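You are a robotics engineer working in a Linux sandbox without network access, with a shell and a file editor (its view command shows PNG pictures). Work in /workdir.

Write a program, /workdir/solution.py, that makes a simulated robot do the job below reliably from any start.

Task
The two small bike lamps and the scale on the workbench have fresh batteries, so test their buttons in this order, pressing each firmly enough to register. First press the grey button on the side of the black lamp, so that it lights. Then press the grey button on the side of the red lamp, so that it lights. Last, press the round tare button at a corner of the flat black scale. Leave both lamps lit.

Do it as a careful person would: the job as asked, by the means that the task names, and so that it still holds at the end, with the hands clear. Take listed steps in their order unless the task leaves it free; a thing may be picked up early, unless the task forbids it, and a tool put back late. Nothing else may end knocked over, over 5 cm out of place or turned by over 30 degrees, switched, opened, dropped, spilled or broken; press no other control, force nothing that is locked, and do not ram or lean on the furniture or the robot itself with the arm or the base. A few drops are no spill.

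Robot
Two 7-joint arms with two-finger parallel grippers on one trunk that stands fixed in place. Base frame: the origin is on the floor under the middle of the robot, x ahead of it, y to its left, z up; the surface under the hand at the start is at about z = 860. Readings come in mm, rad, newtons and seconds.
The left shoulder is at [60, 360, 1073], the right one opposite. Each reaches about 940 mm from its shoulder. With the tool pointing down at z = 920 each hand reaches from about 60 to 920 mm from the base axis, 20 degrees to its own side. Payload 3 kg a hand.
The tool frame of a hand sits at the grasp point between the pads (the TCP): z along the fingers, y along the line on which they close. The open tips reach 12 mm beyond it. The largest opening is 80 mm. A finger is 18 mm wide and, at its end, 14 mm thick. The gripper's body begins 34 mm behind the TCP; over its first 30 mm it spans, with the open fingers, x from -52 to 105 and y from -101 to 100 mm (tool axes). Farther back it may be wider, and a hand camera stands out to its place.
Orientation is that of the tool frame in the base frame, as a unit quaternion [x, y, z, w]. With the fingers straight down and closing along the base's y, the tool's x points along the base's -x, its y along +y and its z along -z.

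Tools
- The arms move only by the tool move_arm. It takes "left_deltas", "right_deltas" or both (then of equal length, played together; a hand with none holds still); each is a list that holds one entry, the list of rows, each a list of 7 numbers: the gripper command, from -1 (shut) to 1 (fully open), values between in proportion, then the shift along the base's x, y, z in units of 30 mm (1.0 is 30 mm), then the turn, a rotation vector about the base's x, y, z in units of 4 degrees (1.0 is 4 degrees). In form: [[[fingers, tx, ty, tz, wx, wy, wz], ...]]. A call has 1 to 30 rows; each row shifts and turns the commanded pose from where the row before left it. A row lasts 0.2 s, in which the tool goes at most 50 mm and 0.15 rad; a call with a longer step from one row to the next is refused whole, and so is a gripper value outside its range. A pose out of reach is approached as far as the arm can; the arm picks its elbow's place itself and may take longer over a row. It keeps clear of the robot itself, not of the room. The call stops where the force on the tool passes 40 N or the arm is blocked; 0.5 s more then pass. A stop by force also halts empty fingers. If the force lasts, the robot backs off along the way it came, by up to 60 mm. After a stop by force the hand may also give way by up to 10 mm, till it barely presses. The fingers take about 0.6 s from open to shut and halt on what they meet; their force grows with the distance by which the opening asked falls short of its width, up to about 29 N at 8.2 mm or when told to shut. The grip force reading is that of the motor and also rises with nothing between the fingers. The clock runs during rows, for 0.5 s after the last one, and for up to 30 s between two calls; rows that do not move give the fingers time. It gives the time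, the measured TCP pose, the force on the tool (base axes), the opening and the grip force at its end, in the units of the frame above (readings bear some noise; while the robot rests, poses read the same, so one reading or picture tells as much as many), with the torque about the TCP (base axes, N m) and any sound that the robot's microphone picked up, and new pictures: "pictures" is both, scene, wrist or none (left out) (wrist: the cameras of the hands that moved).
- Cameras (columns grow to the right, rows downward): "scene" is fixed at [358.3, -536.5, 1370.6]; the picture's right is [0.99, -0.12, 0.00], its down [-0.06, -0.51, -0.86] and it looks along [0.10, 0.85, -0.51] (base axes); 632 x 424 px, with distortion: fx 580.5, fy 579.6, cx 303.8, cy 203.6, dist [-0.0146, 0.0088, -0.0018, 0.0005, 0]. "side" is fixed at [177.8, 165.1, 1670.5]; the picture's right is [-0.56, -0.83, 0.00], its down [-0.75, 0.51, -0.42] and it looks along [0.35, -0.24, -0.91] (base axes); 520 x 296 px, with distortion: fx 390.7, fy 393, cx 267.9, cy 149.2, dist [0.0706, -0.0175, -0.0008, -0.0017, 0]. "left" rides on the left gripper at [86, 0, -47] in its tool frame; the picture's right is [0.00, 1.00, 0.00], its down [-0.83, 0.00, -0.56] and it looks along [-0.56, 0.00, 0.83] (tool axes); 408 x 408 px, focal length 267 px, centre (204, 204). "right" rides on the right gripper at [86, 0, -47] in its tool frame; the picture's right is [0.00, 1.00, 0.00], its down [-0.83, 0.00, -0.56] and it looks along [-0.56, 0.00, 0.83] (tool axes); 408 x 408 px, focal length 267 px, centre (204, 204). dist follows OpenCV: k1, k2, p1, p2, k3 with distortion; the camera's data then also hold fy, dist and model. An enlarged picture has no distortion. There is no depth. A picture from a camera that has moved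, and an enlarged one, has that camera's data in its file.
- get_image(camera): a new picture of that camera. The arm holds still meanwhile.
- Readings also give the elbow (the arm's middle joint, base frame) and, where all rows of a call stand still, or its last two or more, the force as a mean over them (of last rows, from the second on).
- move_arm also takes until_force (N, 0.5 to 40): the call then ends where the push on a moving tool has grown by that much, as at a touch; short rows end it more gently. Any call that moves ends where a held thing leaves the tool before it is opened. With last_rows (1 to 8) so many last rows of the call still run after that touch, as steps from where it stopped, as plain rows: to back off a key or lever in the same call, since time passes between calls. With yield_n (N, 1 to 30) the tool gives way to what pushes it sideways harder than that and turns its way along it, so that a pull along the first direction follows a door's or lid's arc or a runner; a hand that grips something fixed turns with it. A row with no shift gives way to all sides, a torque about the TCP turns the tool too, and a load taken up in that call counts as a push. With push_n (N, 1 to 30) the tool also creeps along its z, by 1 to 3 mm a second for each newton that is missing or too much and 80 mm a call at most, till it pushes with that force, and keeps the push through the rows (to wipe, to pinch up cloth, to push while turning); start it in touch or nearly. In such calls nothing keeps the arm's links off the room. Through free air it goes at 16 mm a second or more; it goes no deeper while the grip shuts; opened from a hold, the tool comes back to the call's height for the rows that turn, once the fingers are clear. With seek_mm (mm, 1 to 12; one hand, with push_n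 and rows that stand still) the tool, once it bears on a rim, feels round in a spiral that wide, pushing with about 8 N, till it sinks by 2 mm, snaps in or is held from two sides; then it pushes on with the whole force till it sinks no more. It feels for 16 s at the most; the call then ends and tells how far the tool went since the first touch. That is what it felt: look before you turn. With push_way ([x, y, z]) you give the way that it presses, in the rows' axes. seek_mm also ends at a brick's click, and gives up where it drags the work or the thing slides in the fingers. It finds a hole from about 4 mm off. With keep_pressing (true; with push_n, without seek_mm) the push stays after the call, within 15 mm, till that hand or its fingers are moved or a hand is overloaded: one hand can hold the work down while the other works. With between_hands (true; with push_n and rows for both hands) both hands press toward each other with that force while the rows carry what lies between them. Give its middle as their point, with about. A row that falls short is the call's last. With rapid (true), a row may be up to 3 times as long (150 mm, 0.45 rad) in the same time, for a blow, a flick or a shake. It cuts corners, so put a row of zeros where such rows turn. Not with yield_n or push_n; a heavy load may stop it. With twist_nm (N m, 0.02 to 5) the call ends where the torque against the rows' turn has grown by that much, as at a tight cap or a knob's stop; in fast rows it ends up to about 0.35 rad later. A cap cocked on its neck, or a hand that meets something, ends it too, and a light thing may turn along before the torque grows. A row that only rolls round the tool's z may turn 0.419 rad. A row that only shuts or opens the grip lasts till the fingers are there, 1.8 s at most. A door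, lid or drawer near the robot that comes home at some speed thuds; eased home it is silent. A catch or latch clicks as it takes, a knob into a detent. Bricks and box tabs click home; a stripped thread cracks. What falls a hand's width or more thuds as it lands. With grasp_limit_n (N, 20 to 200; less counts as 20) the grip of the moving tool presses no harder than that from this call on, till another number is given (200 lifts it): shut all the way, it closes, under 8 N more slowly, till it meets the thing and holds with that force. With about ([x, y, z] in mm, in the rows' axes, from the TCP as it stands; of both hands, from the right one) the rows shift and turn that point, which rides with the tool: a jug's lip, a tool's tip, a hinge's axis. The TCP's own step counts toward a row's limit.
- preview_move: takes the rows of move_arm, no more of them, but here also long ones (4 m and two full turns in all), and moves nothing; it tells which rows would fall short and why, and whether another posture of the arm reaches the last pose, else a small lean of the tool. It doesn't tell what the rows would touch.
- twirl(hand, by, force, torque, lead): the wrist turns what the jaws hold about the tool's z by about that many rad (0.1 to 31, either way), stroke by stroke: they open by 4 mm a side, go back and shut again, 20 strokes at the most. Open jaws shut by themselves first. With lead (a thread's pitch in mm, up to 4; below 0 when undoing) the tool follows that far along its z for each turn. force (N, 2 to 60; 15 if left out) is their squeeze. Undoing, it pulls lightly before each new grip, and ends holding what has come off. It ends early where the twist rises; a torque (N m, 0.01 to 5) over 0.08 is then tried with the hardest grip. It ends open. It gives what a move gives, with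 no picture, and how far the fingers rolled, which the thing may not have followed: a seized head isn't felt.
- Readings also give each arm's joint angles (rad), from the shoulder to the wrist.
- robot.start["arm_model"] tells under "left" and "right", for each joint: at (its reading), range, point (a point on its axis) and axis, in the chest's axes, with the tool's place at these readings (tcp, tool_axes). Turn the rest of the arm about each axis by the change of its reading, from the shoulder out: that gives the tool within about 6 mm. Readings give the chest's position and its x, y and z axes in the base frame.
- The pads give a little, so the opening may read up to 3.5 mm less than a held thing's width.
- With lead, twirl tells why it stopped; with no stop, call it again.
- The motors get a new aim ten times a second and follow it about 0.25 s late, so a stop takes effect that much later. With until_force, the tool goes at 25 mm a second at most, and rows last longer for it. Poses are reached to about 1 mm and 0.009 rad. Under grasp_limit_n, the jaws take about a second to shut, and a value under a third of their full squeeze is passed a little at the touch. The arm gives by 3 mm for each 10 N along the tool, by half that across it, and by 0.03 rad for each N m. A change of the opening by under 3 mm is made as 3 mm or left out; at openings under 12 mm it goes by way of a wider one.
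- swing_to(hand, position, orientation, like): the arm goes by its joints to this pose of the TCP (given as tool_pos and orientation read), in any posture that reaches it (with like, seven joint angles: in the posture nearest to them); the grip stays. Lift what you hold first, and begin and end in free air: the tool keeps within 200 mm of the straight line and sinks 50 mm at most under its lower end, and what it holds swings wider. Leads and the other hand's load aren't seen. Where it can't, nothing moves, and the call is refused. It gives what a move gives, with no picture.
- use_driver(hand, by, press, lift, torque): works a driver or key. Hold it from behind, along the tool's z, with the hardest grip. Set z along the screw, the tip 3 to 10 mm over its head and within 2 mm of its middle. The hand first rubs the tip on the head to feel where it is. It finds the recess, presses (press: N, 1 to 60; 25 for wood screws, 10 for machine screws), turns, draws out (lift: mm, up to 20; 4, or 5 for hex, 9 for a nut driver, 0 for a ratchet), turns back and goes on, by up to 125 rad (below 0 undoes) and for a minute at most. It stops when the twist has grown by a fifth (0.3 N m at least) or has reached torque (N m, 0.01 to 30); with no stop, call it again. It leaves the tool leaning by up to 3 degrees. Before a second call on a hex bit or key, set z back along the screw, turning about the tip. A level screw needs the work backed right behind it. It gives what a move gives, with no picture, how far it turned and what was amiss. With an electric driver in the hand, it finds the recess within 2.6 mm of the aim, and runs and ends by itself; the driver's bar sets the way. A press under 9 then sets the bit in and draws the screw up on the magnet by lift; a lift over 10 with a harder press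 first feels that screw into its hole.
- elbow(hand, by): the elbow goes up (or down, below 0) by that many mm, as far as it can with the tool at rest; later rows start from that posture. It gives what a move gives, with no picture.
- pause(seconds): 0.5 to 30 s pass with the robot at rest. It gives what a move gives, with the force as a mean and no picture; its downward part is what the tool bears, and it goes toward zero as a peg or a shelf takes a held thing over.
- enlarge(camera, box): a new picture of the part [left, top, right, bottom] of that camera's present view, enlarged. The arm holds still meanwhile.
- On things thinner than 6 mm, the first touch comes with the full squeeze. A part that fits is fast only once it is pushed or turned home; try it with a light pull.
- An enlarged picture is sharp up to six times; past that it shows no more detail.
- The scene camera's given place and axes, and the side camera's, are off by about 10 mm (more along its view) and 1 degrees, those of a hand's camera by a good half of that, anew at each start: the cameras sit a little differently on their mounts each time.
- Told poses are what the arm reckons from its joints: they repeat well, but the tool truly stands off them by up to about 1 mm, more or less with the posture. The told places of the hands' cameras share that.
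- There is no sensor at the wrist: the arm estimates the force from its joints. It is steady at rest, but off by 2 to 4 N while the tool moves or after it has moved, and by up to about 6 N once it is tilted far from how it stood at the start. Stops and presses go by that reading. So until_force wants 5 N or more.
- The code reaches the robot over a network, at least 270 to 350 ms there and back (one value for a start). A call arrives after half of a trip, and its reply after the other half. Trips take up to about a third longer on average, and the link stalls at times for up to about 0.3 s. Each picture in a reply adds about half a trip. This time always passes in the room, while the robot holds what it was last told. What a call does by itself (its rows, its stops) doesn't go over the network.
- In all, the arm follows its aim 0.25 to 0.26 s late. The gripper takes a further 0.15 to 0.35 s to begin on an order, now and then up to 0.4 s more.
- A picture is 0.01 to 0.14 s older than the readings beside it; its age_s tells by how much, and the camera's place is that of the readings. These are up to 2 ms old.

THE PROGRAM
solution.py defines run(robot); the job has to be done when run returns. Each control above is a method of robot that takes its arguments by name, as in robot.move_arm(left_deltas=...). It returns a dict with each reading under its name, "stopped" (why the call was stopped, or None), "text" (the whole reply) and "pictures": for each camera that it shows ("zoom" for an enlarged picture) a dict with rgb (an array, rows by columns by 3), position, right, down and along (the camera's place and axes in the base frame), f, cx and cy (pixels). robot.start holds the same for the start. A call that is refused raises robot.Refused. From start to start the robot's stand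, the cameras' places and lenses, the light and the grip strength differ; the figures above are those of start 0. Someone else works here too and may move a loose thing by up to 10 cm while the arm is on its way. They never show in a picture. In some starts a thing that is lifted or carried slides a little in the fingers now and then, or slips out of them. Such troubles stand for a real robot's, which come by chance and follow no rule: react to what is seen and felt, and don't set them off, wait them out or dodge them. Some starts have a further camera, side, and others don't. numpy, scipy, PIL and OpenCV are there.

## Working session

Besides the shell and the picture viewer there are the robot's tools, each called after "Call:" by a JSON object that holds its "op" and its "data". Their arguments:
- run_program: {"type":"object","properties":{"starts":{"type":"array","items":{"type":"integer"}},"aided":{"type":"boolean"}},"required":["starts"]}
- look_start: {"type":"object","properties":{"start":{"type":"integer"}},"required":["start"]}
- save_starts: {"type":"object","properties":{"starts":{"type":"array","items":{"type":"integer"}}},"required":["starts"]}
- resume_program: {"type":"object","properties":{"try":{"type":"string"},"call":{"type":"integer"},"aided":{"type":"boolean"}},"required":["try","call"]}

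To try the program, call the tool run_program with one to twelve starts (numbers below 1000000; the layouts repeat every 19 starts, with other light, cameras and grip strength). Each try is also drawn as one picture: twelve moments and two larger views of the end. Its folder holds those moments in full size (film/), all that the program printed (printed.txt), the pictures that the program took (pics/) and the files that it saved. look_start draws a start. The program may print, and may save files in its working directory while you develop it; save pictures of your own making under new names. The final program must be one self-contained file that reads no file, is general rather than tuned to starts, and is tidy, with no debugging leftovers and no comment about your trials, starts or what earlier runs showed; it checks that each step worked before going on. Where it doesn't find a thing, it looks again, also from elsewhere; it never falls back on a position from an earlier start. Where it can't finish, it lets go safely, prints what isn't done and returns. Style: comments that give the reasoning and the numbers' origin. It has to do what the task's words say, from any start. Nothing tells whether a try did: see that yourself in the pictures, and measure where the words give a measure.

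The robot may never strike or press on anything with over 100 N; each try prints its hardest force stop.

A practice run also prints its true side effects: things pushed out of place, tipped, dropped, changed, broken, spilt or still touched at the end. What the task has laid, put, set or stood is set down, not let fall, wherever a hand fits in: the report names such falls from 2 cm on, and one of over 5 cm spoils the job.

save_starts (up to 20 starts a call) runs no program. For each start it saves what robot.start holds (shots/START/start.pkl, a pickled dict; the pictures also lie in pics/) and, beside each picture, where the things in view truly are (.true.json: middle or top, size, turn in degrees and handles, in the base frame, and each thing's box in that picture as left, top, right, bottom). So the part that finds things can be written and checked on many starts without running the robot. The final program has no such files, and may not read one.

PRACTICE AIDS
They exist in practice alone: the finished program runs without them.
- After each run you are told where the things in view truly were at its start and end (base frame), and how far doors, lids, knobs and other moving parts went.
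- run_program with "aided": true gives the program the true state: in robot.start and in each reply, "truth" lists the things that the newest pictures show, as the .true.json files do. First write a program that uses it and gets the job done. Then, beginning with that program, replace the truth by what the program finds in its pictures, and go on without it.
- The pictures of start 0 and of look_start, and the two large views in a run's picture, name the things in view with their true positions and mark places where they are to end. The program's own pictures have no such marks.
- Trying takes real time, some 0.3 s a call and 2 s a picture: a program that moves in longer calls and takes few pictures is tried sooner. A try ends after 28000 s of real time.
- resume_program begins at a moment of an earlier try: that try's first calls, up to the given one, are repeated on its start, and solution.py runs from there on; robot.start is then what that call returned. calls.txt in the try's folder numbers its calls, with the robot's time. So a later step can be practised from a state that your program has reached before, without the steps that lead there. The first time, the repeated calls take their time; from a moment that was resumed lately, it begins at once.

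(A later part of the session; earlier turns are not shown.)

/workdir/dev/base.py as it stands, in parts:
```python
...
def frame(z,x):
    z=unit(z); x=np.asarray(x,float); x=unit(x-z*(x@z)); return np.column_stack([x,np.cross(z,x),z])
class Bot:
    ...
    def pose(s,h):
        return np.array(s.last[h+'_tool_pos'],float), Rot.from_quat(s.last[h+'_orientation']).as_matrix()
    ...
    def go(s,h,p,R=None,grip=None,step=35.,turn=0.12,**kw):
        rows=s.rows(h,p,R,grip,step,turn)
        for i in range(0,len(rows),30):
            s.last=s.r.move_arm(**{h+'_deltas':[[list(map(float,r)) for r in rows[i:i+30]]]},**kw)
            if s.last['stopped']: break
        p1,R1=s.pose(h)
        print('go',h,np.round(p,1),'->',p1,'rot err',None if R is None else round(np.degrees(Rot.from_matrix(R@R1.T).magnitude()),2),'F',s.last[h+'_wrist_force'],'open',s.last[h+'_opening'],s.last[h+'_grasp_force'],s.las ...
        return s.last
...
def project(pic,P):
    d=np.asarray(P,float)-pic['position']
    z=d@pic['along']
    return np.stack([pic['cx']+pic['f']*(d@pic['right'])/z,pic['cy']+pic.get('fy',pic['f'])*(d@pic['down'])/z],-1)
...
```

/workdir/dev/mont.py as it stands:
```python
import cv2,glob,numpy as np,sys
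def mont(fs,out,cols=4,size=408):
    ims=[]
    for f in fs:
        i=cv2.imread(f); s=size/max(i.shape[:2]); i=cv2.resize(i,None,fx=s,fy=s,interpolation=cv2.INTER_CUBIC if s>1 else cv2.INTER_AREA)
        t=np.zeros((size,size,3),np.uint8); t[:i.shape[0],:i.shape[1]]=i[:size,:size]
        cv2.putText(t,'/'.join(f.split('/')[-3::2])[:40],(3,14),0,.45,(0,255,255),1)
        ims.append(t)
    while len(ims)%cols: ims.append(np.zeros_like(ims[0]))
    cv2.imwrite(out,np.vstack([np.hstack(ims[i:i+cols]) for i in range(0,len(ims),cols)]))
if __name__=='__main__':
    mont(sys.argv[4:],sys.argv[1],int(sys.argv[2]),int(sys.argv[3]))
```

Call:
{"op": "run_program", "data": {"starts": [0], "aided": true}}

```text
start 0: the program ran to its end; ended at 68 s after 52 calls; force stops 0; side effects: none; picture: runs/004_start0/film.png
truly, at the start (base frame, mm): front lamp button middle [555.0, 50.0, 912.0], slid to -0.0 (shut 0.0, open 2.0); rear lamp button middle [595.0, -90.0, 912.0], slid to -0.0 (shut 0.0, open 2.0); kitchen scale tare button middle [544.0, 165.0, 879.0], slid to -0.0 (shut 0.0, open 2.0); rear bike lamp middle [619.0, -90.0, 904.0], turned -90.0 degrees; kitchen scale middle [630.0, 220.0, 869.0], turned -90.0 degrees; front bike lamp middle [579.0, 50.0, 904.0], turned -90.0 degrees; brake lever arm middle [725.0, 307.0, 867.0], turned to -0.0 degrees (shut 0.0, open 32.0); brake lever screw middle [723.0, 369.0, 881.0], turned to 0.0 degrees (shut -720.0, open 760.0); brake lever middle [738.0, 373.0, 868.0], turned -164.0 degrees; cleaning brush middle [795.0, -90.0, 877.0], turned -5.0 degrees; sanding block middle [800.0, -190.0, 875.0], turned 0.0 degrees; sponge middle [790.0, 0.0, 876.0]; rack clamp bolt middle [859.0, 316.0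, 879.0], turned to 0.0 degrees (shut -720.0, open 760.0); rack clamp middle [849.0, 332.0, 867.0], turned -60.0 degrees; stem bolt middle [799.0, 483.0, 905.0], turned to 0.0 degrees (shut -720.0, open 760.0); grease tin middle [785.0, -310.0, 871.0], turned -90.0 degrees
truly, at the end (base frame, mm): front lamp button middle [557.0, 50.0, 912.0], slid to -0.0 (shut 0.0, open 2.0); rear lamp button middle [597.0, -90.0, 912.0], slid to -0.0 (shut 0.0, open 2.0); kitchen scale tare button middle [544.0, 165.0, 879.0], slid to -0.0 (shut 0.0, open 2.0); rear bike lamp middle [621.0, -90.0, 904.0], turned -90.0 degrees; kitchen scale middle [630.0, 220.0, 869.0], turned -90.0 degrees; front bike lamp middle [581.0, 50.0, 904.0], turned -90.0 degrees; brake lever arm middle [725.0, 307.0, 867.0], turned to -0.0 degrees (shut 0.0, open 32.0); brake lever middle [738.0, 373.0, 868.0], turned -164.0 degrees; cleaning brush middle [795.0, -90.0, 877.0], turned -5.0 degrees; sanding block middle [800.0, -190.0, 875.0], turned 0.0 degrees; sponge middle [790.0, 0.0, 876.0]; rack clamp bolt middle [859.0, 316.0, 879.0], turned to 0.0 degrees (shut -720.0, open 760.0); rack clamp middle [849.0, 332.0, 867.0], turned -60.0 degrees; grease tin middle [785.0, -310.0, 871.0], turned -90.0 degrees; tube drawer middle [641.0, 80.0, 734.0], slid to 0.0 (shut 0.0, open 340.0)
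truly, parts that move: front lamp button slides from 0 (shut) to 2 (open) mm: -0 at the start, -0 to 2 on the way, -0 at the end; rear lamp button slides from 0 (shut) to 2 (open) mm: -0 at the start, -0 to 2 on the way, -0 at the end; kitchen scale tare button slides from 0 (shut) to 2 (open) mm: -0 at the start, -0 to 1.4 on the way, -0 at the end; brake lever arm turns from 0 (shut) to 32 (open) degrees: -0 at the start, -0 to -0 on the way, -0 at the end; brake lever screw turns from -720 (shut) to 760 (open) degrees: 0 at the start, 0 to 0 on the way, 0 at the end; rack clamp bolt turns from -720 (shut) to 760 (open) degrees: 0 at the start, 0 to 0 on the way, 0 at the end; stem bolt turns from -720 (shut) to 760 (open) degrees: 0 at the start, 0 to 0 on the way, 0 at the end; tube drawer slides from 0 (shut) to 340 (open) mm: 0 at the start, 0 to 0 on the way, 0 at the end
0.115, 2.14, 0.016, 1.161, 0.464]
right_elbow: [85.9, -340.0, 1397.9]
left joints allow a turn about the tool's z of: [4.712, -1.745]
chest position: [-0.1, 0.1, 1072.9]
chest axes: [[1.0, 0.0, 0.0001], [0.0, 1.0, 0.0], [-0.0001, 0.0, 1.0]]
heard: click
stopped in row 8 (left hand): the force on the tool changed by as much as was asked; the commanded pose now lies on the row's line, as far along as the tool got
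   truth  [('front lamp button', [557.0, 50.0, 912.0], None, -0.0), ('rear lamp button', [597.0, -90.0, 912.0], None, -0.0), ('kitchen scale tare button', [544.0, 165.0, 878.0], None, 1.4), ('kitchen scale', [630.0, 220.0, 869.0], -90.0, None), ('front bike lamp', [581.0, 50.0, 904.0], -90.0, None), ('rear bike lamp', [621.0, -90.0, 904.0], -90.0, None)]
go left [544. 165. 979.] -> [543.6 165.4 978.8] rot err 0.28 F [1.4, -0.4, 0.8] open 0.0 14.8 None 61.4
clock: 61.4
left_tool_pos: [543.6, 165.4, 978.8]
left_orientation: [-0.001, 1.0, -0.001, -0.002]
left_wrist_force: [1.4, -0.4, 0.8]
left_wrist_torque: [0.07, 0.11, -0.17]
left_opening: 0.0
left_grasp_force: 14.8
left_joint angles: [0.183, 0.044, 0.199, 2.272, -0.007, 0.831, 0.389]
left_elbow: [150.1, 326.9, 1385.1]
right_tool_pos: [508.0, -127.6, 1111.9]
right_orientation: [-0.001, 1.0, -0.003, -0.001]
right_wrist_force: [0.5, 0.2, 0.1]
right_wrist_torque: [0.12, 0.04, 0.03]
right_opening: 79.9
right_grasp_force: 0.0
right_joint angles: [0.358, -0.157, 0.115, 2.14, 0.016, 1.161, 0.464]
right_elbow: [85.9, -340.0, 1397.9]
left joints allow a turn about the tool's z of: [4.014, -1.571]
chest position: [-0.0, 0.1, 1072.9]
chest axes: [[1.0, 0.0, 0.0], [0.0, 1.0, 0.0], [0.0, 0.0, 1.0]]
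   truth  [('front lamp button', [557.0, 50.0, 912.0], None, -0.0), ('rear lamp button', [597.0, -90.0, 912.0], None, -0.0), ('kitchen scale tare button', [544.0, 165.0, 879.0], None, -0.0), ('front bike lamp', [581.0, 50.0, 904.0], -90.0, None), ('kitchen scale', [630.0, 220.0, 869.0], -90.0, None), ('rear bike lamp', [621.0, -90.0, 904.0], -90.0, None)]
   truth  [('front lamp button', [557.0, 50.0, 912.0], None, -0.0), ('rear lamp button', [597.0, -90.0, 912.0], None, -0.0), ('kitchen scale tare button', [544.0, 165.0, 879.0], None, -0.0), ('front bike lamp', [581.0, 50.0, 904.0], -90.0, None), ('kitchen scale', [630.0, 220.0, 869.0], -90.0, None), ('rear bike lamp', [621.0, -90.0, 904.0], -90.0, None)]
go left [ 548.9  255.4 1116.7] -> [ 549.7  255.2 1116.7] rot err 0.28 F [-0.6, -0.1, -0.7] open 0.0 14.7 None 67.5
```

```bash
cd /workdir; grep -v -E "^(left_|right_|chest)" runs/004_start0/printed.txt | cut -c1-230; python3 dev/mont.py view/a.png 6 300 $(ls runs/004_start0/pics/*.png | grep -v 000_)
```

```text
go left [ 519.   50. 1040.] -> [ 523.1   58.1 1040.5] rot err 4.4 F [3.9, 22.5, 4.6] open 79.9 0.1 None 2.1
   truth  [('front lamp button', [555.0, 50.0, 912.0], None, -0.0), ('rear lamp button', [595.0, -90.0, 912.0], None, -0.0), ('kitchen scale tare button', [544.0, 165.0, 879.0], None, -0.0), ('front bike lamp', [579.0, 50.0, 904.0
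go left [ 580.5   50.  1000. ] -> [576.1  42.1 999. ] rot err 4.47 F [-1.2, -0.5, 1.0] open 79.9 0.1 None 7.2
   truth  [('front lamp button', [555.0, 50.0, 912.0], None, -0.0), ('rear lamp button', [595.0, -90.0, 912.0], None, -0.0), ('kitchen scale tare button', [544.0, 165.0, 879.0], None, -0.0), ('front bike lamp', [579.0, 50.0, 904.0
go left [580.5  50.  970. ] -> [580.7  50.3 970. ] rot err 0.16 F [0.4, 0.0, 2.0] open 79.9 0.1 None 8.9
   truth  [('front lamp button', [555.0, 50.0, 912.0], None, -0.0), ('rear lamp button', [595.0, -90.0, 912.0], None, -0.0), ('kitchen scale tare button', [544.0, 165.0, 879.0], None, -0.0), ('front bike lamp', [579.0, 50.0, 904.0
go left [580.5  50.  918. ] -> [580.8  50.2 917.8] rot err 0.23 F [-0.5, 2.3, 3.4] open 79.9 0.0 None 12.4
   truth  [('front lamp button', [555.0, 50.0, 912.0], None, -0.0), ('rear lamp button', [595.0, -90.0, 912.0], None, -0.0), ('kitchen scale tare button', [544.0, 165.0, 879.0], None, -0.0), ('front bike lamp', [579.0, 50.0, 904.0
go left [580.8  50.2 917.8] -> [580.9  50.2 918.1] rot err None F [-1.1, 2.0, 3.1] open 52.2 18.9 None 15.1
clock: 15.1
left joints allow a turn about the tool's z of: [3.142, -3.142]
heard: click
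   truth  [('front lamp button', [556.0, 50.0, 912.0], None, 2.0), ('rear lamp button', [595.0, -90.0, 912.0], None, -0.0), ('kitchen scale tare button', [544.0, 165.0, 879.0], None, -0.0), ('front bike lamp', [578.0, 50.0, 904.0]
go left [580.9  50.2 918.1] -> [580.9  50.2 918.1] rot err None F [-0.8, 2.1, 3.2] open 79.9 0.0 None 17.0
clock: 17.0
left joints allow a turn about the tool's z of: [3.142, -3.142]
   truth  [('front lamp button', [557.0, 50.0, 912.0], None, -0.0), ('rear lamp button', [595.0, -90.0, 912.0], None, -0.0), ('kitchen scale tare button', [544.0, 165.0, 879.0], None, -0.0), ('front bike lamp', [581.0, 50.0, 904.0
go left [ 580.5   50.  1000. ] -> [ 580.    49.8 1000.3] rot err 0.4 F [0.2, 1.5, 0.7] open 79.9 0.2 None 19.0
   truth  [('front lamp button', [557.0, 50.0, 912.0], None, -0.0), ('rear lamp button', [595.0, -90.0, 912.0], None, -0.0), ('kitchen scale tare button', [544.0, 165.0, 879.0], None, -0.0), ('front bike lamp', [581.0, 50.0, 904.0
go left [ 519.   50. 1040.] -> [ 517.    52.  1033.5] rot err 1.0 F [-4.0, 7.9, -7.9] open 79.9 0.1 None 23.1
go left [ 548.9  255.4 1116.7] -> [ 551.2  253.4 1122.5] rot err 0.98 F [0.5, -2.6, -1.0] open 79.9 0.1 None 26.4
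go right [ 559.  -90. 1040.] -> [ 558.7  -89.7 1040.5] rot err 0.2 F [-0.4, -0.4, 1.4] open 79.9 0.1 None 27.9
   truth  [('front lamp button', [557.0, 50.0, 912.0], None, -0.0), ('rear lamp button', [595.0, -90.0, 912.0], None, -0.0), ('kitchen scale tare button', [544.0, 165.0, 879.0], None, -0.0), ('rear bike lamp', [619.0, -90.0, 904.0
go right [ 620.5  -90.  1000. ] -> [621.1 -89.6 999.2] rot err 0.4 F [-1.0, 0.5, 0.6] open 79.9 0.1 None 33.2
   truth  [('front lamp button', [557.0, 50.0, 912.0], None, -0.0), ('rear lamp button', [595.0, -90.0, 912.0], None, -0.0), ('kitchen scale tare button', [544.0, 165.0, 879.0], None, -0.0), ('rear bike lamp', [619.0, -90.0, 904.0
go right [620.5 -90.  970. ] -> [619.8 -90.  971.1] rot err 0.26 F [-1.0, 0.1, 1.0] open 79.9 0.0 None 34.8
   truth  [('front lamp button', [557.0, 50.0, 912.0], None, -0.0), ('rear lamp button', [595.0, -90.0, 912.0], None, -0.0), ('kitchen scale tare button', [544.0, 165.0, 879.0], None, -0.0), ('rear bike lamp', [619.0, -90.0, 904.0
go right [620.5 -90.  918. ] -> [620.5 -90.6 917.2] rot err 0.16 F [0.1, 0.5, 1.0] open 79.9 0.1 None 38.2
   truth  [('front lamp button', [557.0, 50.0, 912.0], None, -0.0), ('rear lamp button', [595.0, -90.0, 912.0], None, -0.0), ('kitchen scale tare button', [544.0, 165.0, 879.0], None, -0.0), ('rear bike lamp', [619.0, -90.0, 904.0
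go right [620.5 -90.6 917.2] -> [620.7 -90.5 917.4] rot err None F [0.3, 0.4, 1.3] open 52.2 18.4 None 40.7
clock: 40.7
right joints allow a turn about the tool's z of: [3.316, -3.142]
heard: click
   truth  [('front lamp button', [557.0, 50.0, 912.0], None, -0.0), ('rear lamp button', [596.0, -90.0, 912.0], None, 2.0), ('kitchen scale tare button', [544.0, 165.0, 879.0], None, -0.0), ('rear bike lamp', [618.0, -90.0, 904.0]
go right [620.7 -90.5 917.4] -> [620.7 -90.5 917.4] rot err None F [0.3, 0.4, 1.3] open 79.9 0.0 None 42.7
clock: 42.7
right joints allow a turn about the tool's z of: [3.316, -3.142]
   truth  [('front lamp button', [557.0, 50.0, 912.0], None, -0.0), ('rear lamp button', [597.0, -90.0, 912.0], None, -0.0), ('kitchen scale tare button', [544.0, 165.0, 879.0], None, -0.0), ('rear bike lamp', [621.0, -90.0, 904.0
go right [ 620.5  -90.  1000. ] -> [620.9 -89.8 999.7] rot err 0.36 F [0.2, 0.6, 0.2] open 79.9 0.1 None 44.6
   truth  [('front lamp button', [557.0, 50.0, 912.0], None, -0.0), ('rear lamp button', [597.0, -90.0, 912.0], None, -0.0), ('kitchen scale tare button', [544.0, 165.0, 879.0], None, -0.0), ('rear bike lamp', [621.0, -90.0, 904.0
go right [ 559.  -90. 1040.] -> [ 558.9  -88.9 1040.3] rot err 0.47 F [0.8, -1.2, -1.1] open 79.9 0.1 None 48.8
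go right [ 508.2 -126.9 1112.4] -> [ 508.3 -127.8 1111.6] rot err 0.32 F [-0.1, 0.9, -0.1] open 79.9 0.0 None 51.2
go left [544. 165. 979.] -> [543.8 164.7 978.8] rot err 0.43 F [2.5, 0.4, 0.8] open 31.0 0.0 None 53.3
   truth  [('front lamp button', [557.0, 50.0, 912.0], None, -0.0), ('rear lamp button', [597.0, -90.0, 912.0], None, -0.0), ('kitchen scale tare button', [544.0, 165.0, 879.0], None, -0.0), ('front bike lamp', [581.0, 50.0, 904.0
go left [544. 165. 909.] -> [544.4 164.8 909.1] rot err 0.34 F [-1.8, 1.5, 0.4] open 0.0 15.7 None 55.2
   truth  [('front lamp button', [557.0, 50.0, 912.0], None, -0.0), ('rear lamp button', [597.0, -90.0, 912.0], None, -0.0), ('kitchen scale tare button', [544.0, 165.0, 879.0], None, -0.0), ('kitchen scale', [630.0, 220.0, 869.0]
go left [544. 165. 899.] -> [543.7 164.9 899. ] rot err 0.4 F [-0.2, 1.5, 1.0] open 0.0 15.9 None 56.7
go left [544. 165. 883.] -> [543.7 165.2 891.7] rot err 0.2 F [-0.5, -0.3, 4.2] open 0.0 15.5 stopped in row 8 (left hand): the force on the tool changed by as much as was asked; the commanded pose now lies on the row's line, as f
clock: 59.3
left joints allow a turn about the tool's z of: [4.712, -1.745]
heard: click
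stopped in row 8 (left hand): the force on the tool changed by as much as was asked; the commanded pose now lies on the row's line, as far along as the tool got
   truth  [('front lamp button', [557.0, 50.0, 912.0], None, -0.0), ('rear lamp button', [597.0, -90.0, 912.0], None, -0.0), ('kitchen scale tare button', [544.0, 165.0, 878.0], None, 1.4), ('kitchen scale', [630.0, 220.0, 869.0],
go left [544. 165. 979.] -> [543.6 165.4 978.8] rot err 0.28 F [1.4, -0.4, 0.8] open 0.0 14.8 None 61.4
clock: 61.4
left joints allow a turn about the tool's z of: [4.014, -1.571]
   truth  [('front lamp button', [557.0, 50.0, 912.0], None, -0.0), ('rear lamp button', [597.0, -90.0, 912.0], None, -0.0), ('kitchen scale tare button', [544.0, 165.0, 879.0], None, -0.0), ('front bike lamp', [581.0, 50.0, 904.0
   truth  [('front lamp button', [557.0, 50.0, 912.0], None, -0.0), ('rear lamp button', [597.0, -90.0, 912.0], None, -0.0), ('kitchen scale tare button', [544.0, 165.0, 879.0], None, -0.0), ('front bike lamp', [581.0, 50.0, 904.0
go left [ 548.9  255.4 1116.7] -> [ 549.7  255.2 1116.7] rot err 0.28 F [-0.6, -0.1, -0.7] open 0.0 14.7 None 67.5
```

View /workdir/view/a.png

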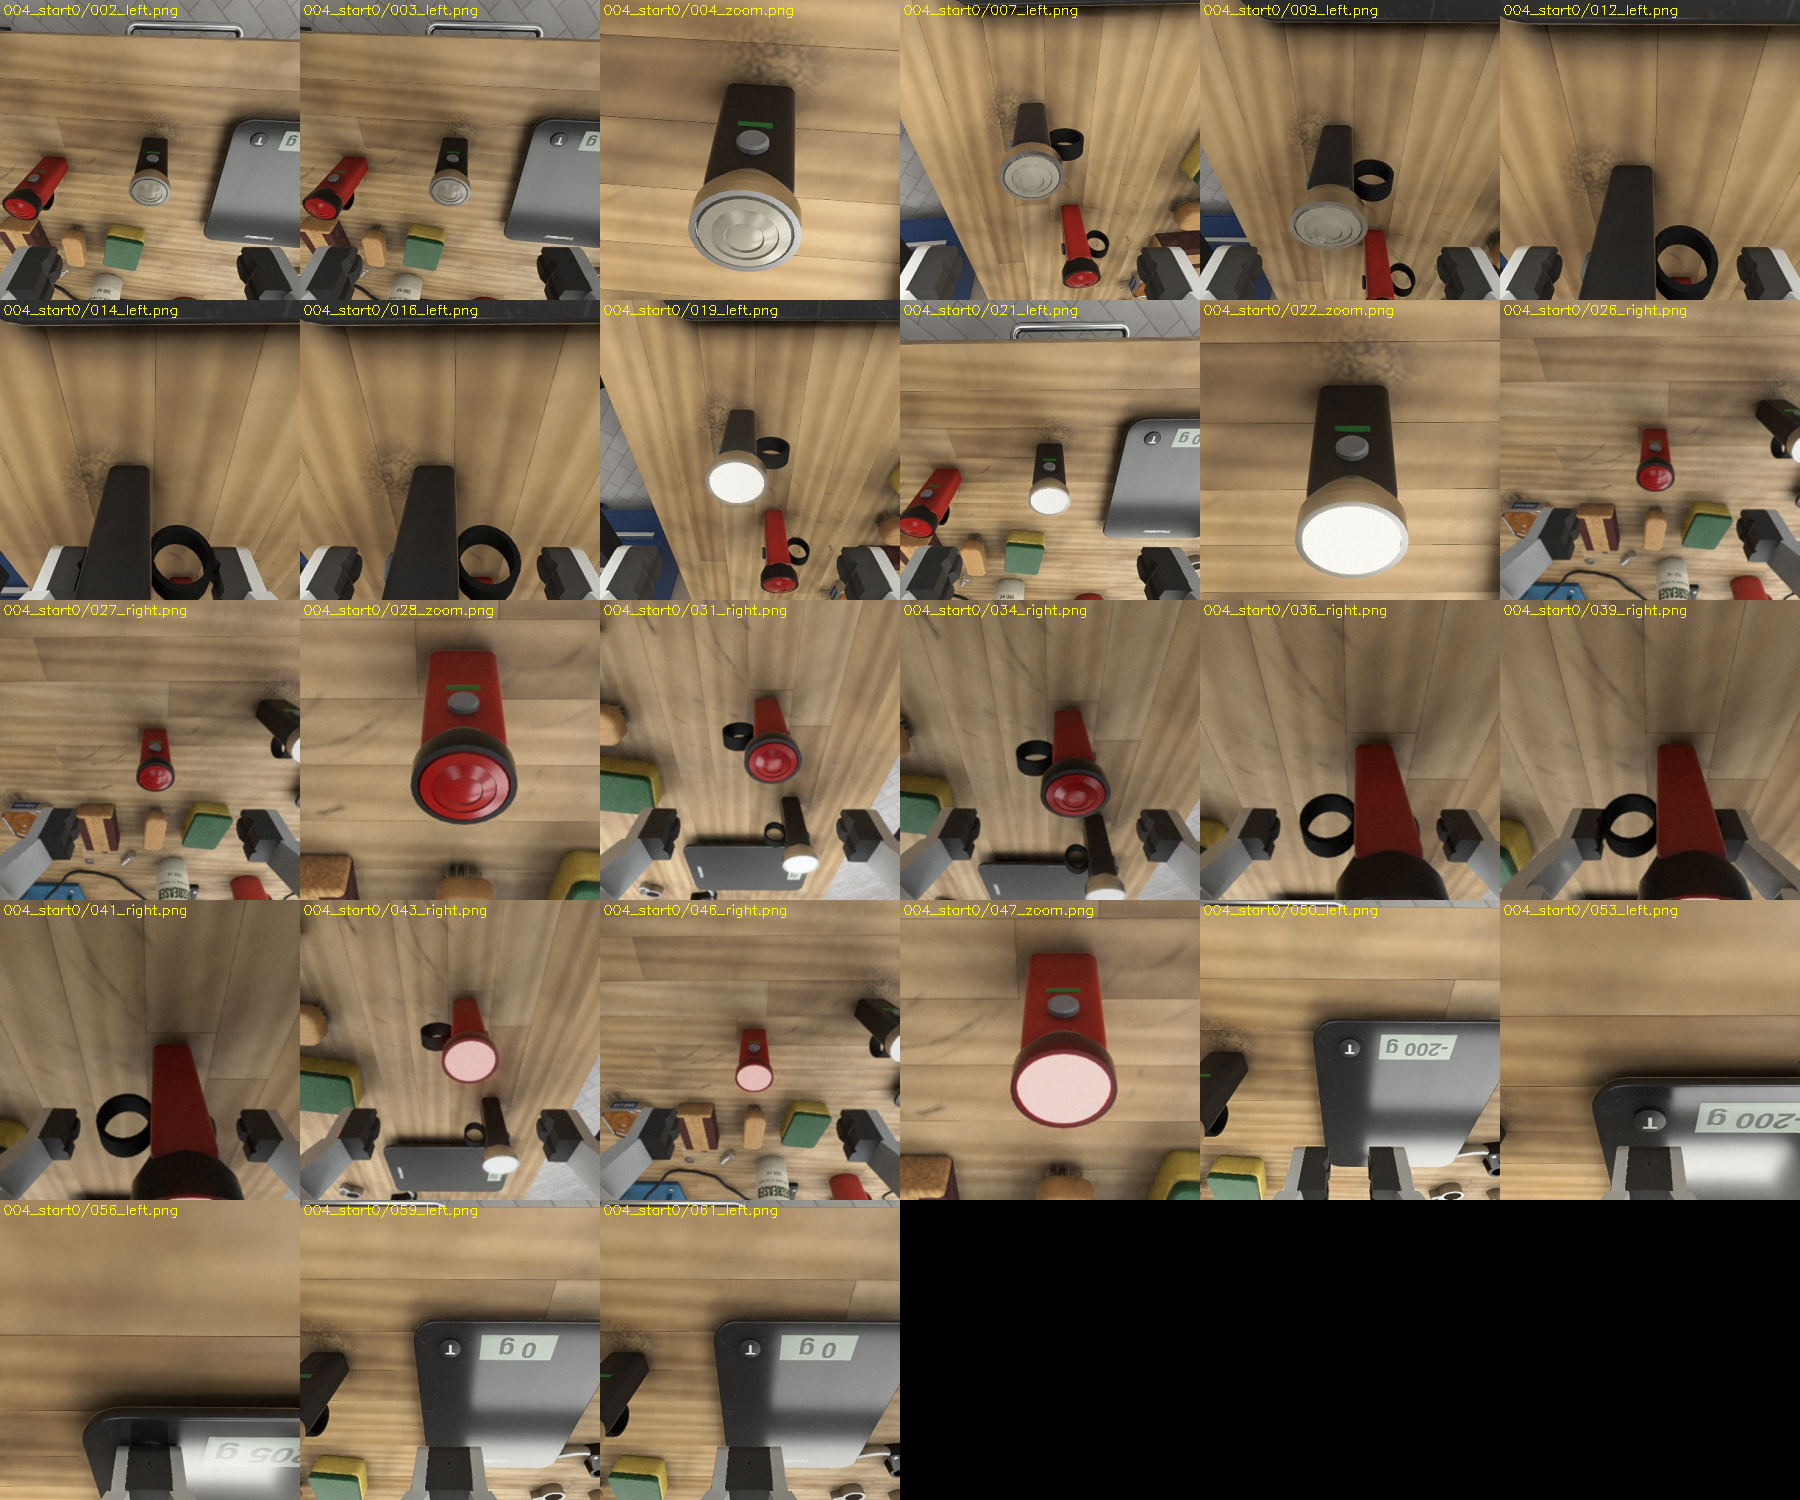

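```bash
cd /workdir; cat dev/base.py > solution.py; cat >> solution.py <<'E'
LOG=[]
def things(rep):
    T=rep['truth']; T=T if isinstance(T,list) else T['things']
    return {t['name']:t for t in T}
KN={}
def snap(b,robot,h,tag,box=None):
    r=robot.get_image(camera=h) if box is None else robot.enlarge(camera=h,box=box)
    pic=r['pictures'][h if box is None else 'zoom']
    T=things(r)
    for n,t in T.items():
        if n in KN and 'centre' in t and (np.linalg.norm(np.subtract(t['centre'],KN[n]['centre']))>4) :
            print('MOVED',tag,b.last['clock'],n,KN[n]['centre'],KN[n].get('yaw'),'->',t['centre'],t.get('yaw'))
        KN[n]=t
    LOG.append(dict(tag=tag,hand=h,pic=pic,pose=b.pose(h),opening=b.last[h+'_opening'],truth=dict(KN),seen=list(T)))
    return pic
def zoom(b,robot,h,tag,pic,P,size):
    c=project(pic,P); half=size/2*pic['f']/((np.asarray(P)-pic['position'])@pic['along'])
    half=min(half,200); c=np.clip(c,half,408-half)
    return snap(b,robot,h,tag,[int(c[0]-half),int(c[1]-half),int(c[0]+half),int(c[1]+half)])
def lamp(name,side):
    t=KN[name+' bike lamp']; c=np.array(t['centre'])
    a=np.radians(t['yaw']+90); u=np.array([np.cos(a),np.sin(a),0]); v=np.cross([0,0,1],u)
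    return c+1.5*u, frame([0,0,-1],side*v)
def run(robot):
    b=Bot(robot)
    KN.update(things(robot.start))
    for h in ('left','right'):
        LOG.append(dict(tag='start',hand=h,pic=robot.start['pictures'][h],pose=b.pose(h),opening=79.9,truth=dict(KN),seen=list(KN)))
    D=frame([0,0,-1],[-1,0,0])
    S={'left':1,'right':-1}; O={'left':'right','right':'left'}
    park=lambda h:b.go(h,[430,S[h]*450,1150],D)
    park('left'); snap(b,robot,'left','park')
    park('right'); snap(b,robot,'right','park')
    b.go('right',[480,-30,1150],D); pic=snap(b,robot,'right','survey')
    for n in ('front','rear'): zoom(b,robot,'right','surveyzoom_'+n,pic,KN[n+' bike lamp']['centre'],140)
    for name in ('front','rear'):
        h='left' if KN[name+' bike lamp']['centre'][1]>20 else 'right'
        if abs(b.pose(O[h])[0][1])<400: park(O[h])
        for k in range(4):
            g,R=lamp(name,S[h])
            b.go(h,[g[0],g[1],1020],R); snap(b,robot,h,'hover_'+name)
            if np.linalg.norm(lamp(name,S[h])[0]-g)>3: continue
            b.go(h,[g[0],g[1],975],R); snap(b,robot,h,'low_'+name)
            if np.linalg.norm(lamp(name,S[h])[0]-g)>3: continue
            b.go(h,[g[0],g[1],918],R,until_force=8); snap(b,robot,h,'down_'+name)
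            if np.linalg.norm(lamp(name,S[h])[0]-g)>3:
                b.go(h,[g[0],g[1],1020],R); continue
            break
        b.go(h,b.pose(h)[0],None,grip=0.1,grasp_limit_n=20)
        print([l for l in b.last['text'].split('\n') if 'heard' in l],b.last.keys())
        b.go(h,b.pose(h)[0],None,grip=1)
        b.go(h,[g[0],g[1],975],R); snap(b,robot,h,'lowlit_'+name)
        b.go(h,[g[0],g[1],1020],R); snap(b,robot,h,'hoverlit_'+name)
    park('right')
    h='left'
    b.go(h,[480,150,1150],D); pic=snap(b,robot,h,'survey_scale')
    for k in range(4):
        c=np.array(KN['kitchen scale tare button']['centre'])
        b.go(h,c+[0,20,120],D,grip=-1); robot.pause(seconds=0.5); snap(b,robot,h,'hover_tare')
        if np.linalg.norm(KN['kitchen scale tare button']['centre']-c)>3: continue
        b.go(h,c+[0,0,45],D); snap(b,robot,h,'low_tare')
        if np.linalg.norm(KN['kitchen scale tare button']['centre']-c)>3: continue
        break
    b.go(h,c+[0,0,20],D)
    b.go(h,c+[0,0,4],D,step=1.0,until_force=14)
    print([l for l in b.last['text'].split('\n') if 'heard' in l])
    snap(b,robot,h,'press_tare'); print(KN['kitchen scale tare button'])
    b.go(h,c+[0,20,120],D); snap(b,robot,h,'hoverlit_tare')
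    b.go(h,[480,0,1150],D,grip=1); robot.pause(seconds=0.5); snap(b,robot,h,'surveylit')
    pickle.dump(LOG,open('log.pkl','wb'))
E
```

```text
(no output)
```

Call:
{"op": "run_program", "data": {"starts": [1,2,3,4,5,6,7,8,9,10,11,12], "aided": true}}

```text
start 1: the program ran to its end; ended at 70 s after 48 calls; force stops 0; side effects: none; picture: runs/005_start1/film.png
truly, at the start (base frame, mm): front lamp button middle [605.0, -50.0, 912.0], slid to -0.0 (shut 0.0, open 2.0); rear lamp button middle [645.0, -190.0, 912.0], slid to -0.0 (shut 0.0, open 2.0); kitchen scale tare button middle [594.0, 65.0, 879.0], slid to -0.0 (shut 0.0, open 2.0); rear bike lamp middle [669.0, -190.0, 904.0], turned -90.0 degrees; brake lever screw middle [773.0, 269.0, 881.0], turned to 0.0 degrees (shut -720.0, open 760.0); kitchen scale middle [680.0, 120.0, 869.0], turned -90.0 degrees; brake lever arm middle [775.0, 207.0, 867.0], turned to -0.0 degrees (shut 0.0, open 32.0); brake lever middle [788.0, 273.0, 868.0], turned -164.0 degrees; front bike lamp middle [629.0, -50.0, 904.0], turned -90.0 degrees; stem bolt middle [849.0, 383.0, 905.0], turned to 0.0 degrees (shut -720.0, open 760.0); handlebar stem middle [836.0, 444.0, 880.0], turned -78.0 degrees; rack clamp bolt middle [909.0, 216.0, 879.0], turned to 0.0 degrees (shut -720.0, open 760.0); rack clamp middle [899.0, 232.0, 867.0], turned -60.0 degrees; cleaning brush middle [845.0, -190.0, 877.0], turned -5.0 degrees; sanding block middle [850.0, -290.0, 875.0], turned 0.0 degrees; sponge middle [840.0, -100.0, 876.0]
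truly, at the end (base frame, mm): front lamp button middle [608.0, -50.0, 912.0], slid to -0.0 (shut 0.0, open 2.0); rear lamp button middle [648.0, -190.0, 912.0], slid to -0.0 (shut 0.0, open 2.0); kitchen scale tare button middle [594.0, 65.0, 879.0], slid to -0.0 (shut 0.0, open 2.0); front bike lamp middle [632.0, -50.0, 904.0], turned -90.0 degrees; rear bike lamp middle [672.0, -190.0, 904.0], turned -90.0 degrees; kitchen scale middle [680.0, 120.0, 869.0], turned -90.0 degrees
truly, parts that move: front lamp button slides from 0 (shut) to 2 (open) mm: -0 at the start, -0 to 2 on the way, -0 at the end; rear lamp button slides from 0 (shut) to 2 (open) mm: -0 at the start, -0 to 2 on the way, -0 at the end; kitchen scale tare button slides from 0 (shut) to 2 (open) mm: -0 at the start, -0 to 1.6 on the way, -0 at the end; brake lever screw turns from -720 (shut) to 760 (open) degrees: 0 at the start, 0 to 0 on the way, 0 at the end; brake lever arm turns from 0 (shut) to 32 (open) degrees: -0 at the start, -0 to -0 on the way, -0 at the end; stem bolt turns from -720 (shut) to 760 (open) degrees: 0 at the start, 0 to 0 on the way, 0 at the end; rack clamp bolt turns from -720 (shut) to 760 (open) degrees: 0 at the start, 0 to 0 on the way, 0 at the end; tube drawer slides from 0 (shut) to 340 (open) mm: 0 at the start, 0 to 0 on the way, 0 at the end
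> [ 670.3 -190.2 1020.5] rot err 0.16 F [-0.6, 0.8, -0.3] open 80.0 0.1 None 29.9
go right [ 670.5 -190.   975. ] -> [ 670.5 -190.1  974.4] rot err 0.3 F [0.1, -0.5, 1.2] open 80.0 0.1 None 31.8
go right [ 670.5 -190.   918. ] -> [ 670.6 -189.7  918.4] rot err 0.41 F [-0.2, 1.2, 1.2] open 80.0 0.1 None 35.4
go right [ 670.6 -189.7  918.4] -> [ 670.5 -189.6  918.5] rot err None F [-0.2, 1.2, 1.2] open 52.1 17.5 None 38.4
['heard: click'] dict_keys(['stopped', 'text', 'clock', 'left_tool_pos', 'left_orientation', 'left_wrist_force', 'left_mean force', 'left_wrist_torque', 'left_opening', 'left_grasp_force', 'left_joint angles', 'left_elbow', 'right_tool_pos', 'right_orientation', 'right_wrist_force', 'right_mean force', 'right_wrist_torque', 'right_opening', 'right_grasp_force', 'right_joint angles', 'right_elbow', "right joints allow a turn about the tool's z of", 'chest position', 'chest axes', 'heard', 'truth', 'pictures'])
go right [ 670.5 -189.6  918.5] -> [ 670.6 -189.6  918.5] rot err None F [-0.2, 1.2, 1.2] open 80.0 0.0 None 39.8
go right [ 670.5 -190.   975. ] -> [ 670.3 -190.5  975.2] rot err 0.3 F [1.5, 0.2, -1.9] open 80.0 0.1 None 41.0
go right [ 670.5 -190.  1020. ] -> [ 670.7 -189.9 1019. ] rot err 0.18 F [-0.6, 1.3, -1.2] open 80.0 0.1 None 43.0
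go right [ 430 -450 1150] -> [ 429.2 -450.1 1150.9] rot err 0.41 F [0.9, 0.1, -0.9] open 80.0 0.0 None 47.2
go left [ 480  150 1150] -> [ 479.9  150.8 1150.9] rot err 0.0 F [0.8, 0.8, -0.2] open 80.0 0.1 None 50.7
go left [594.  85. 999.] -> [593.   84.3 998.7] rot err 0.11 F [0.6, 0.5, -0.3] open 0.0 24.4 None 53.5
go left [594.  65. 924.] -> [594.   65.4 924.1] rot err 0.16 F [1.4, -0.1, -1.3] open 0.0 23.2 None 56.8
go left [594.  65. 899.] -> [594.5  65.2 898.7] rot err 0.11 F [1.2, -0.5, -0.7] open 0.0 24.0 None 58.5
go left [594.  65. 883.] -> [594.4  65.3 890.9] rot err 0.16 F [-0.1, 0.0, 1.8] open 0.0 23.8 stopped in row 16 (left hand): the force on the tool changed by as much as was asked; the commanded pose now lies on the row's line, as far along as the tool got 62.6
['heard: click']
{'name': 'kitchen scale tare button', 'centre': [594.0, 65.0, 878.0], 'handles': [[594.0, 65.0, 879.0]], 'moves': 'slides', 'axis': [0.0, 0.0, -1.0], 'now': 1.5, 'shut_open': [0.0, 2.0]}
go left [594.  85. 999.] -> [594.7  84.4 998.5] rot err 0.43 F [1.3, 0.6, -1.1] open 0.0 24.3 None 65.6
go left [ 480    0 1150] -> [ 4.7990e+02 -6.0000e-01  1.1491e+03] rot err 0.34 F [1.4, 0.1, -1.3] open 79.4 0.1 None 68.1

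start 2: the program ran to its end; ended at 66 s after 48 calls; force stops 0; side effects: none; picture: runs/005_start2/film.png
truly, at the start (base frame, mm): front lamp button middle [605.0, 0.0, 912.0], slid to -0.0 (shut 0.0, open 2.0); rear lamp button middle [645.0, -140.0, 912.0], slid to -0.0 (shut 0.0, open 2.0); kitchen scale tare button middle [594.0, 115.0, 879.0], slid to -0.0 (shut 0.0, open 2.0); kitchen scale middle [680.0, 170.0, 869.0], turned -90.0 degrees; brake lever screw middle [773.0, 319.0, 881.0], turned to 0.0 degrees (shut -720.0, open 760.0); brake lever arm middle [775.0, 257.0, 867.0], turned to -0.0 degrees (shut 0.0, open 32.0); brake lever middle [788.0, 323.0, 868.0], turned -164.0 degrees; rear bike lamp middle [669.0, -140.0, 904.0], turned -90.0 degrees; front bike lamp middle [629.0, 0.0, 904.0], turned -90.0 degrees; rack clamp middle [899.0, 282.0, 867.0], turned -60.0 degrees; rack clamp bolt middle [909.0, 266.0, 879.0], turned to 0.0 degrees (shut -720.0, open 760.0); handlebar stem middle [836.0, 494.0, 880.0], turned -78.0 degrees; spare crank arm middle [921.0, 463.0, 870.0], turned -96.0 degrees; tube drawer middle [691.0, 30.0, 734.0], slid to 0.0 (shut 0.0, open 340.0)
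truly, at the end (base frame, mm): front lamp button middle [606.0, 0.0, 912.0], slid to -0.0 (shut 0.0, open 2.0); rear lamp button middle [647.0, -140.0, 912.0], slid to -0.0 (shut 0.0, open 2.0); kitchen scale tare button middle [594.0, 115.0, 879.0], slid to -0.0 (shut 0.0, open 2.0); front bike lamp middle [629.0, 0.0, 904.0], turned -90.0 degrees; rear bike lamp middle [671.0, -140.0, 904.0], turned -90.0 degrees; kitchen scale middle [680.0, 170.0, 869.0], turned -90.0 degrees
truly, parts that move: front lamp button slides from 0 (shut) to 2 (open) mm: -0 at the start, -0 to 2 on the way, -0 at the end; rear lamp button slides from 0 (shut) to 2 (open) mm: -0 at the start, -0 to 2 on the way, -0 at the end; kitchen scale tare button slides from 0 (shut) to 2 (open) mm: -0 at the start, -0 to 1.7 on the way, -0 at the end; brake lever screw turns from -720 (shut) to 760 (open) degrees: 0 at the start, 0 to 0 on the way, 0 at the end; brake lever arm turns from 0 (shut) to 32 (open) degrees: -0 at the start, -0 to -0 on the way, -0 at the end; rack clamp bolt turns from -720 (shut) to 760 (open) degrees: 0 at the start, 0 to 0 on the way, 0 at the end; tube drawer slides from 0 (shut) to 340 (open) mm: 0 at the start, 0 to 0 on the way, 0 at the end
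> [ 670.4 -139.2 1021. ] rot err 0.14 F [0.8, 0.5, 0.6] open 79.9 0.0 None 29.0
go right [ 670.5 -140.   975. ] -> [ 669.8 -140.8  974.8] rot err 0.44 F [1.7, 0.2, 2.1] open 79.9 0.1 None 30.7
go right [ 670.5 -140.   918. ] -> [ 671.1 -139.8  917.4] rot err 0.16 F [2.4, 0.8, 1.7] open 79.9 0.0 None 34.3
go right [ 671.1 -139.8  917.4] -> [ 671.5 -140.2  917.4] rot err None F [2.3, 0.5, 1.7] open 52.2 18.7 None 37.2
['heard: click'] dict_keys(['stopped', 'text', 'clock', 'left_tool_pos', 'left_orientation', 'left_wrist_force', 'left_mean force', 'left_wrist_torque', 'left_opening', 'left_grasp_force', 'left_joint angles', 'left_elbow', 'right_tool_pos', 'right_orientation', 'right_wrist_force', 'right_mean force', 'right_wrist_torque', 'right_opening', 'right_grasp_force', 'right_joint angles', 'right_elbow', "right joints allow a turn about the tool's z of", 'chest position', 'chest axes', 'heard', 'truth', 'pictures'])
go right [ 671.5 -140.2  917.4] -> [ 671.5 -140.2  917.4] rot err None F [2.2, 0.5, 1.6] open 79.9 0.2 None 38.6
go right [ 670.5 -140.   975. ] -> [ 670.5 -140.2  975.6] rot err 0.23 F [3.6, 0.0, 0.8] open 79.9 0.1 None 39.8
go right [ 670.5 -140.  1020. ] -> [ 670.3 -139.9 1019.9] rot err 0.16 F [1.3, -0.8, 0.1] open 79.9 0.1 None 41.6
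go right [ 430 -450 1150] -> [ 428.9 -450.7 1150.3] rot err 0.36 F [3.2, 0.7, -0.1] open 79.9 0.0 None 45.7
go left [ 480  150 1150] -> [ 480.9  149.7 1150.9] rot err 0.26 F [1.1, -0.5, -2.9] open 79.9 0.1 None 48.3
go left [594. 135. 999.] -> [593.7 135.8 999.2] rot err 0.16 F [0.3, 1.0, -1.3] open 0.0 26.5 None 50.8
go left [594. 115. 924.] -> [593.9 115.2 923.3] rot err 0.16 F [-0.3, -1.1, -1.1] open 0.0 26.5 None 54.0
go left [594. 115. 899.] -> [594.1 115.  898.8] rot err 0.34 F [-0.3, -1.7, -1.5] open 0.0 26.4 None 55.4
go left [594. 115. 883.] -> [594.3 115.2 891. ] rot err 0.32 F [0.4, -1.8, 1.2] open 0.0 26.9 stopped in row 16 (left hand): the force on the tool changed by as much as was asked; the commanded pose now lies on the row's line, as far along as the tool got 59.4
['heard: click']
{'name': 'kitchen scale tare button', 'centre': [594.0, 115.0, 877.0], 'handles': [[594.0, 115.0, 879.0]], 'moves': 'slides', 'axis': [0.0, 0.0, -1.0], 'now': 1.6, 'shut_open': [0.0, 2.0]}
go left [594. 135. 999.] -> [593.6 135.2 998.2] rot err 0.41 F [1.2, 0.8, -2.5] open 0.0 26.7 None 61.4
go left [ 480    0 1150] -> [ 4.8040e+02 -2.0000e-01  1.1503e+03] rot err 0.16 F [1.6, 1.4, -2.7] open 79.9 0.0 None 64.1

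start 3: the program ran to its end; ended at 78 s after 50 calls; force stops 0; side effects: none; picture: runs/005_start3/film.png
truly, at the start (base frame, mm): front lamp button middle [555.0, 50.0, 912.0], slid to -0.0 (shut 0.0, open 2.0); rear lamp button middle [595.0, -90.0, 912.0], slid to -0.0 (shut 0.0, open 2.0); kitchen scale tare button middle [544.0, 165.0, 879.0], slid to -0.0 (shut 0.0, open 2.0); kitchen scale middle [630.0, 220.0, 869.0], turned -90.0 degrees; brake lever screw middle [723.0, 369.0, 881.0], turned to 0.0 degrees (shut -720.0, open 760.0); brake lever arm middle [725.0, 307.0, 867.0], turned to -0.0 degrees (shut 0.0, open 32.0); rear bike lamp middle [619.0, -90.0, 904.0], turned -90.0 degrees; brake lever middle [738.0, 374.0, 868.0], turned -164.0 degrees; front bike lamp middle [579.0, 50.0, 904.0], turned -90.0 degrees; stem bolt middle [799.0, 483.0, 905.0], turned to 0.0 degrees (shut -720.0, open 760.0); rack clamp bolt middle [858.0, 317.0, 879.0], turned to 0.0 degrees (shut -720.0, open 760.0); rack clamp middle [849.0, 333.0, 867.0], turned -60.0 degrees; grease tin middle [785.0, -310.0, 871.0], turned -90.0 degrees; sanding block middle [800.0, -190.0, 875.0], turned 0.0 degrees; handlebar stem middle [786.0, 544.0, 880.0], turned -78.0 degrees; cleaning brush middle [795.0, -90.0, 877.0], turned -5.0 degrees
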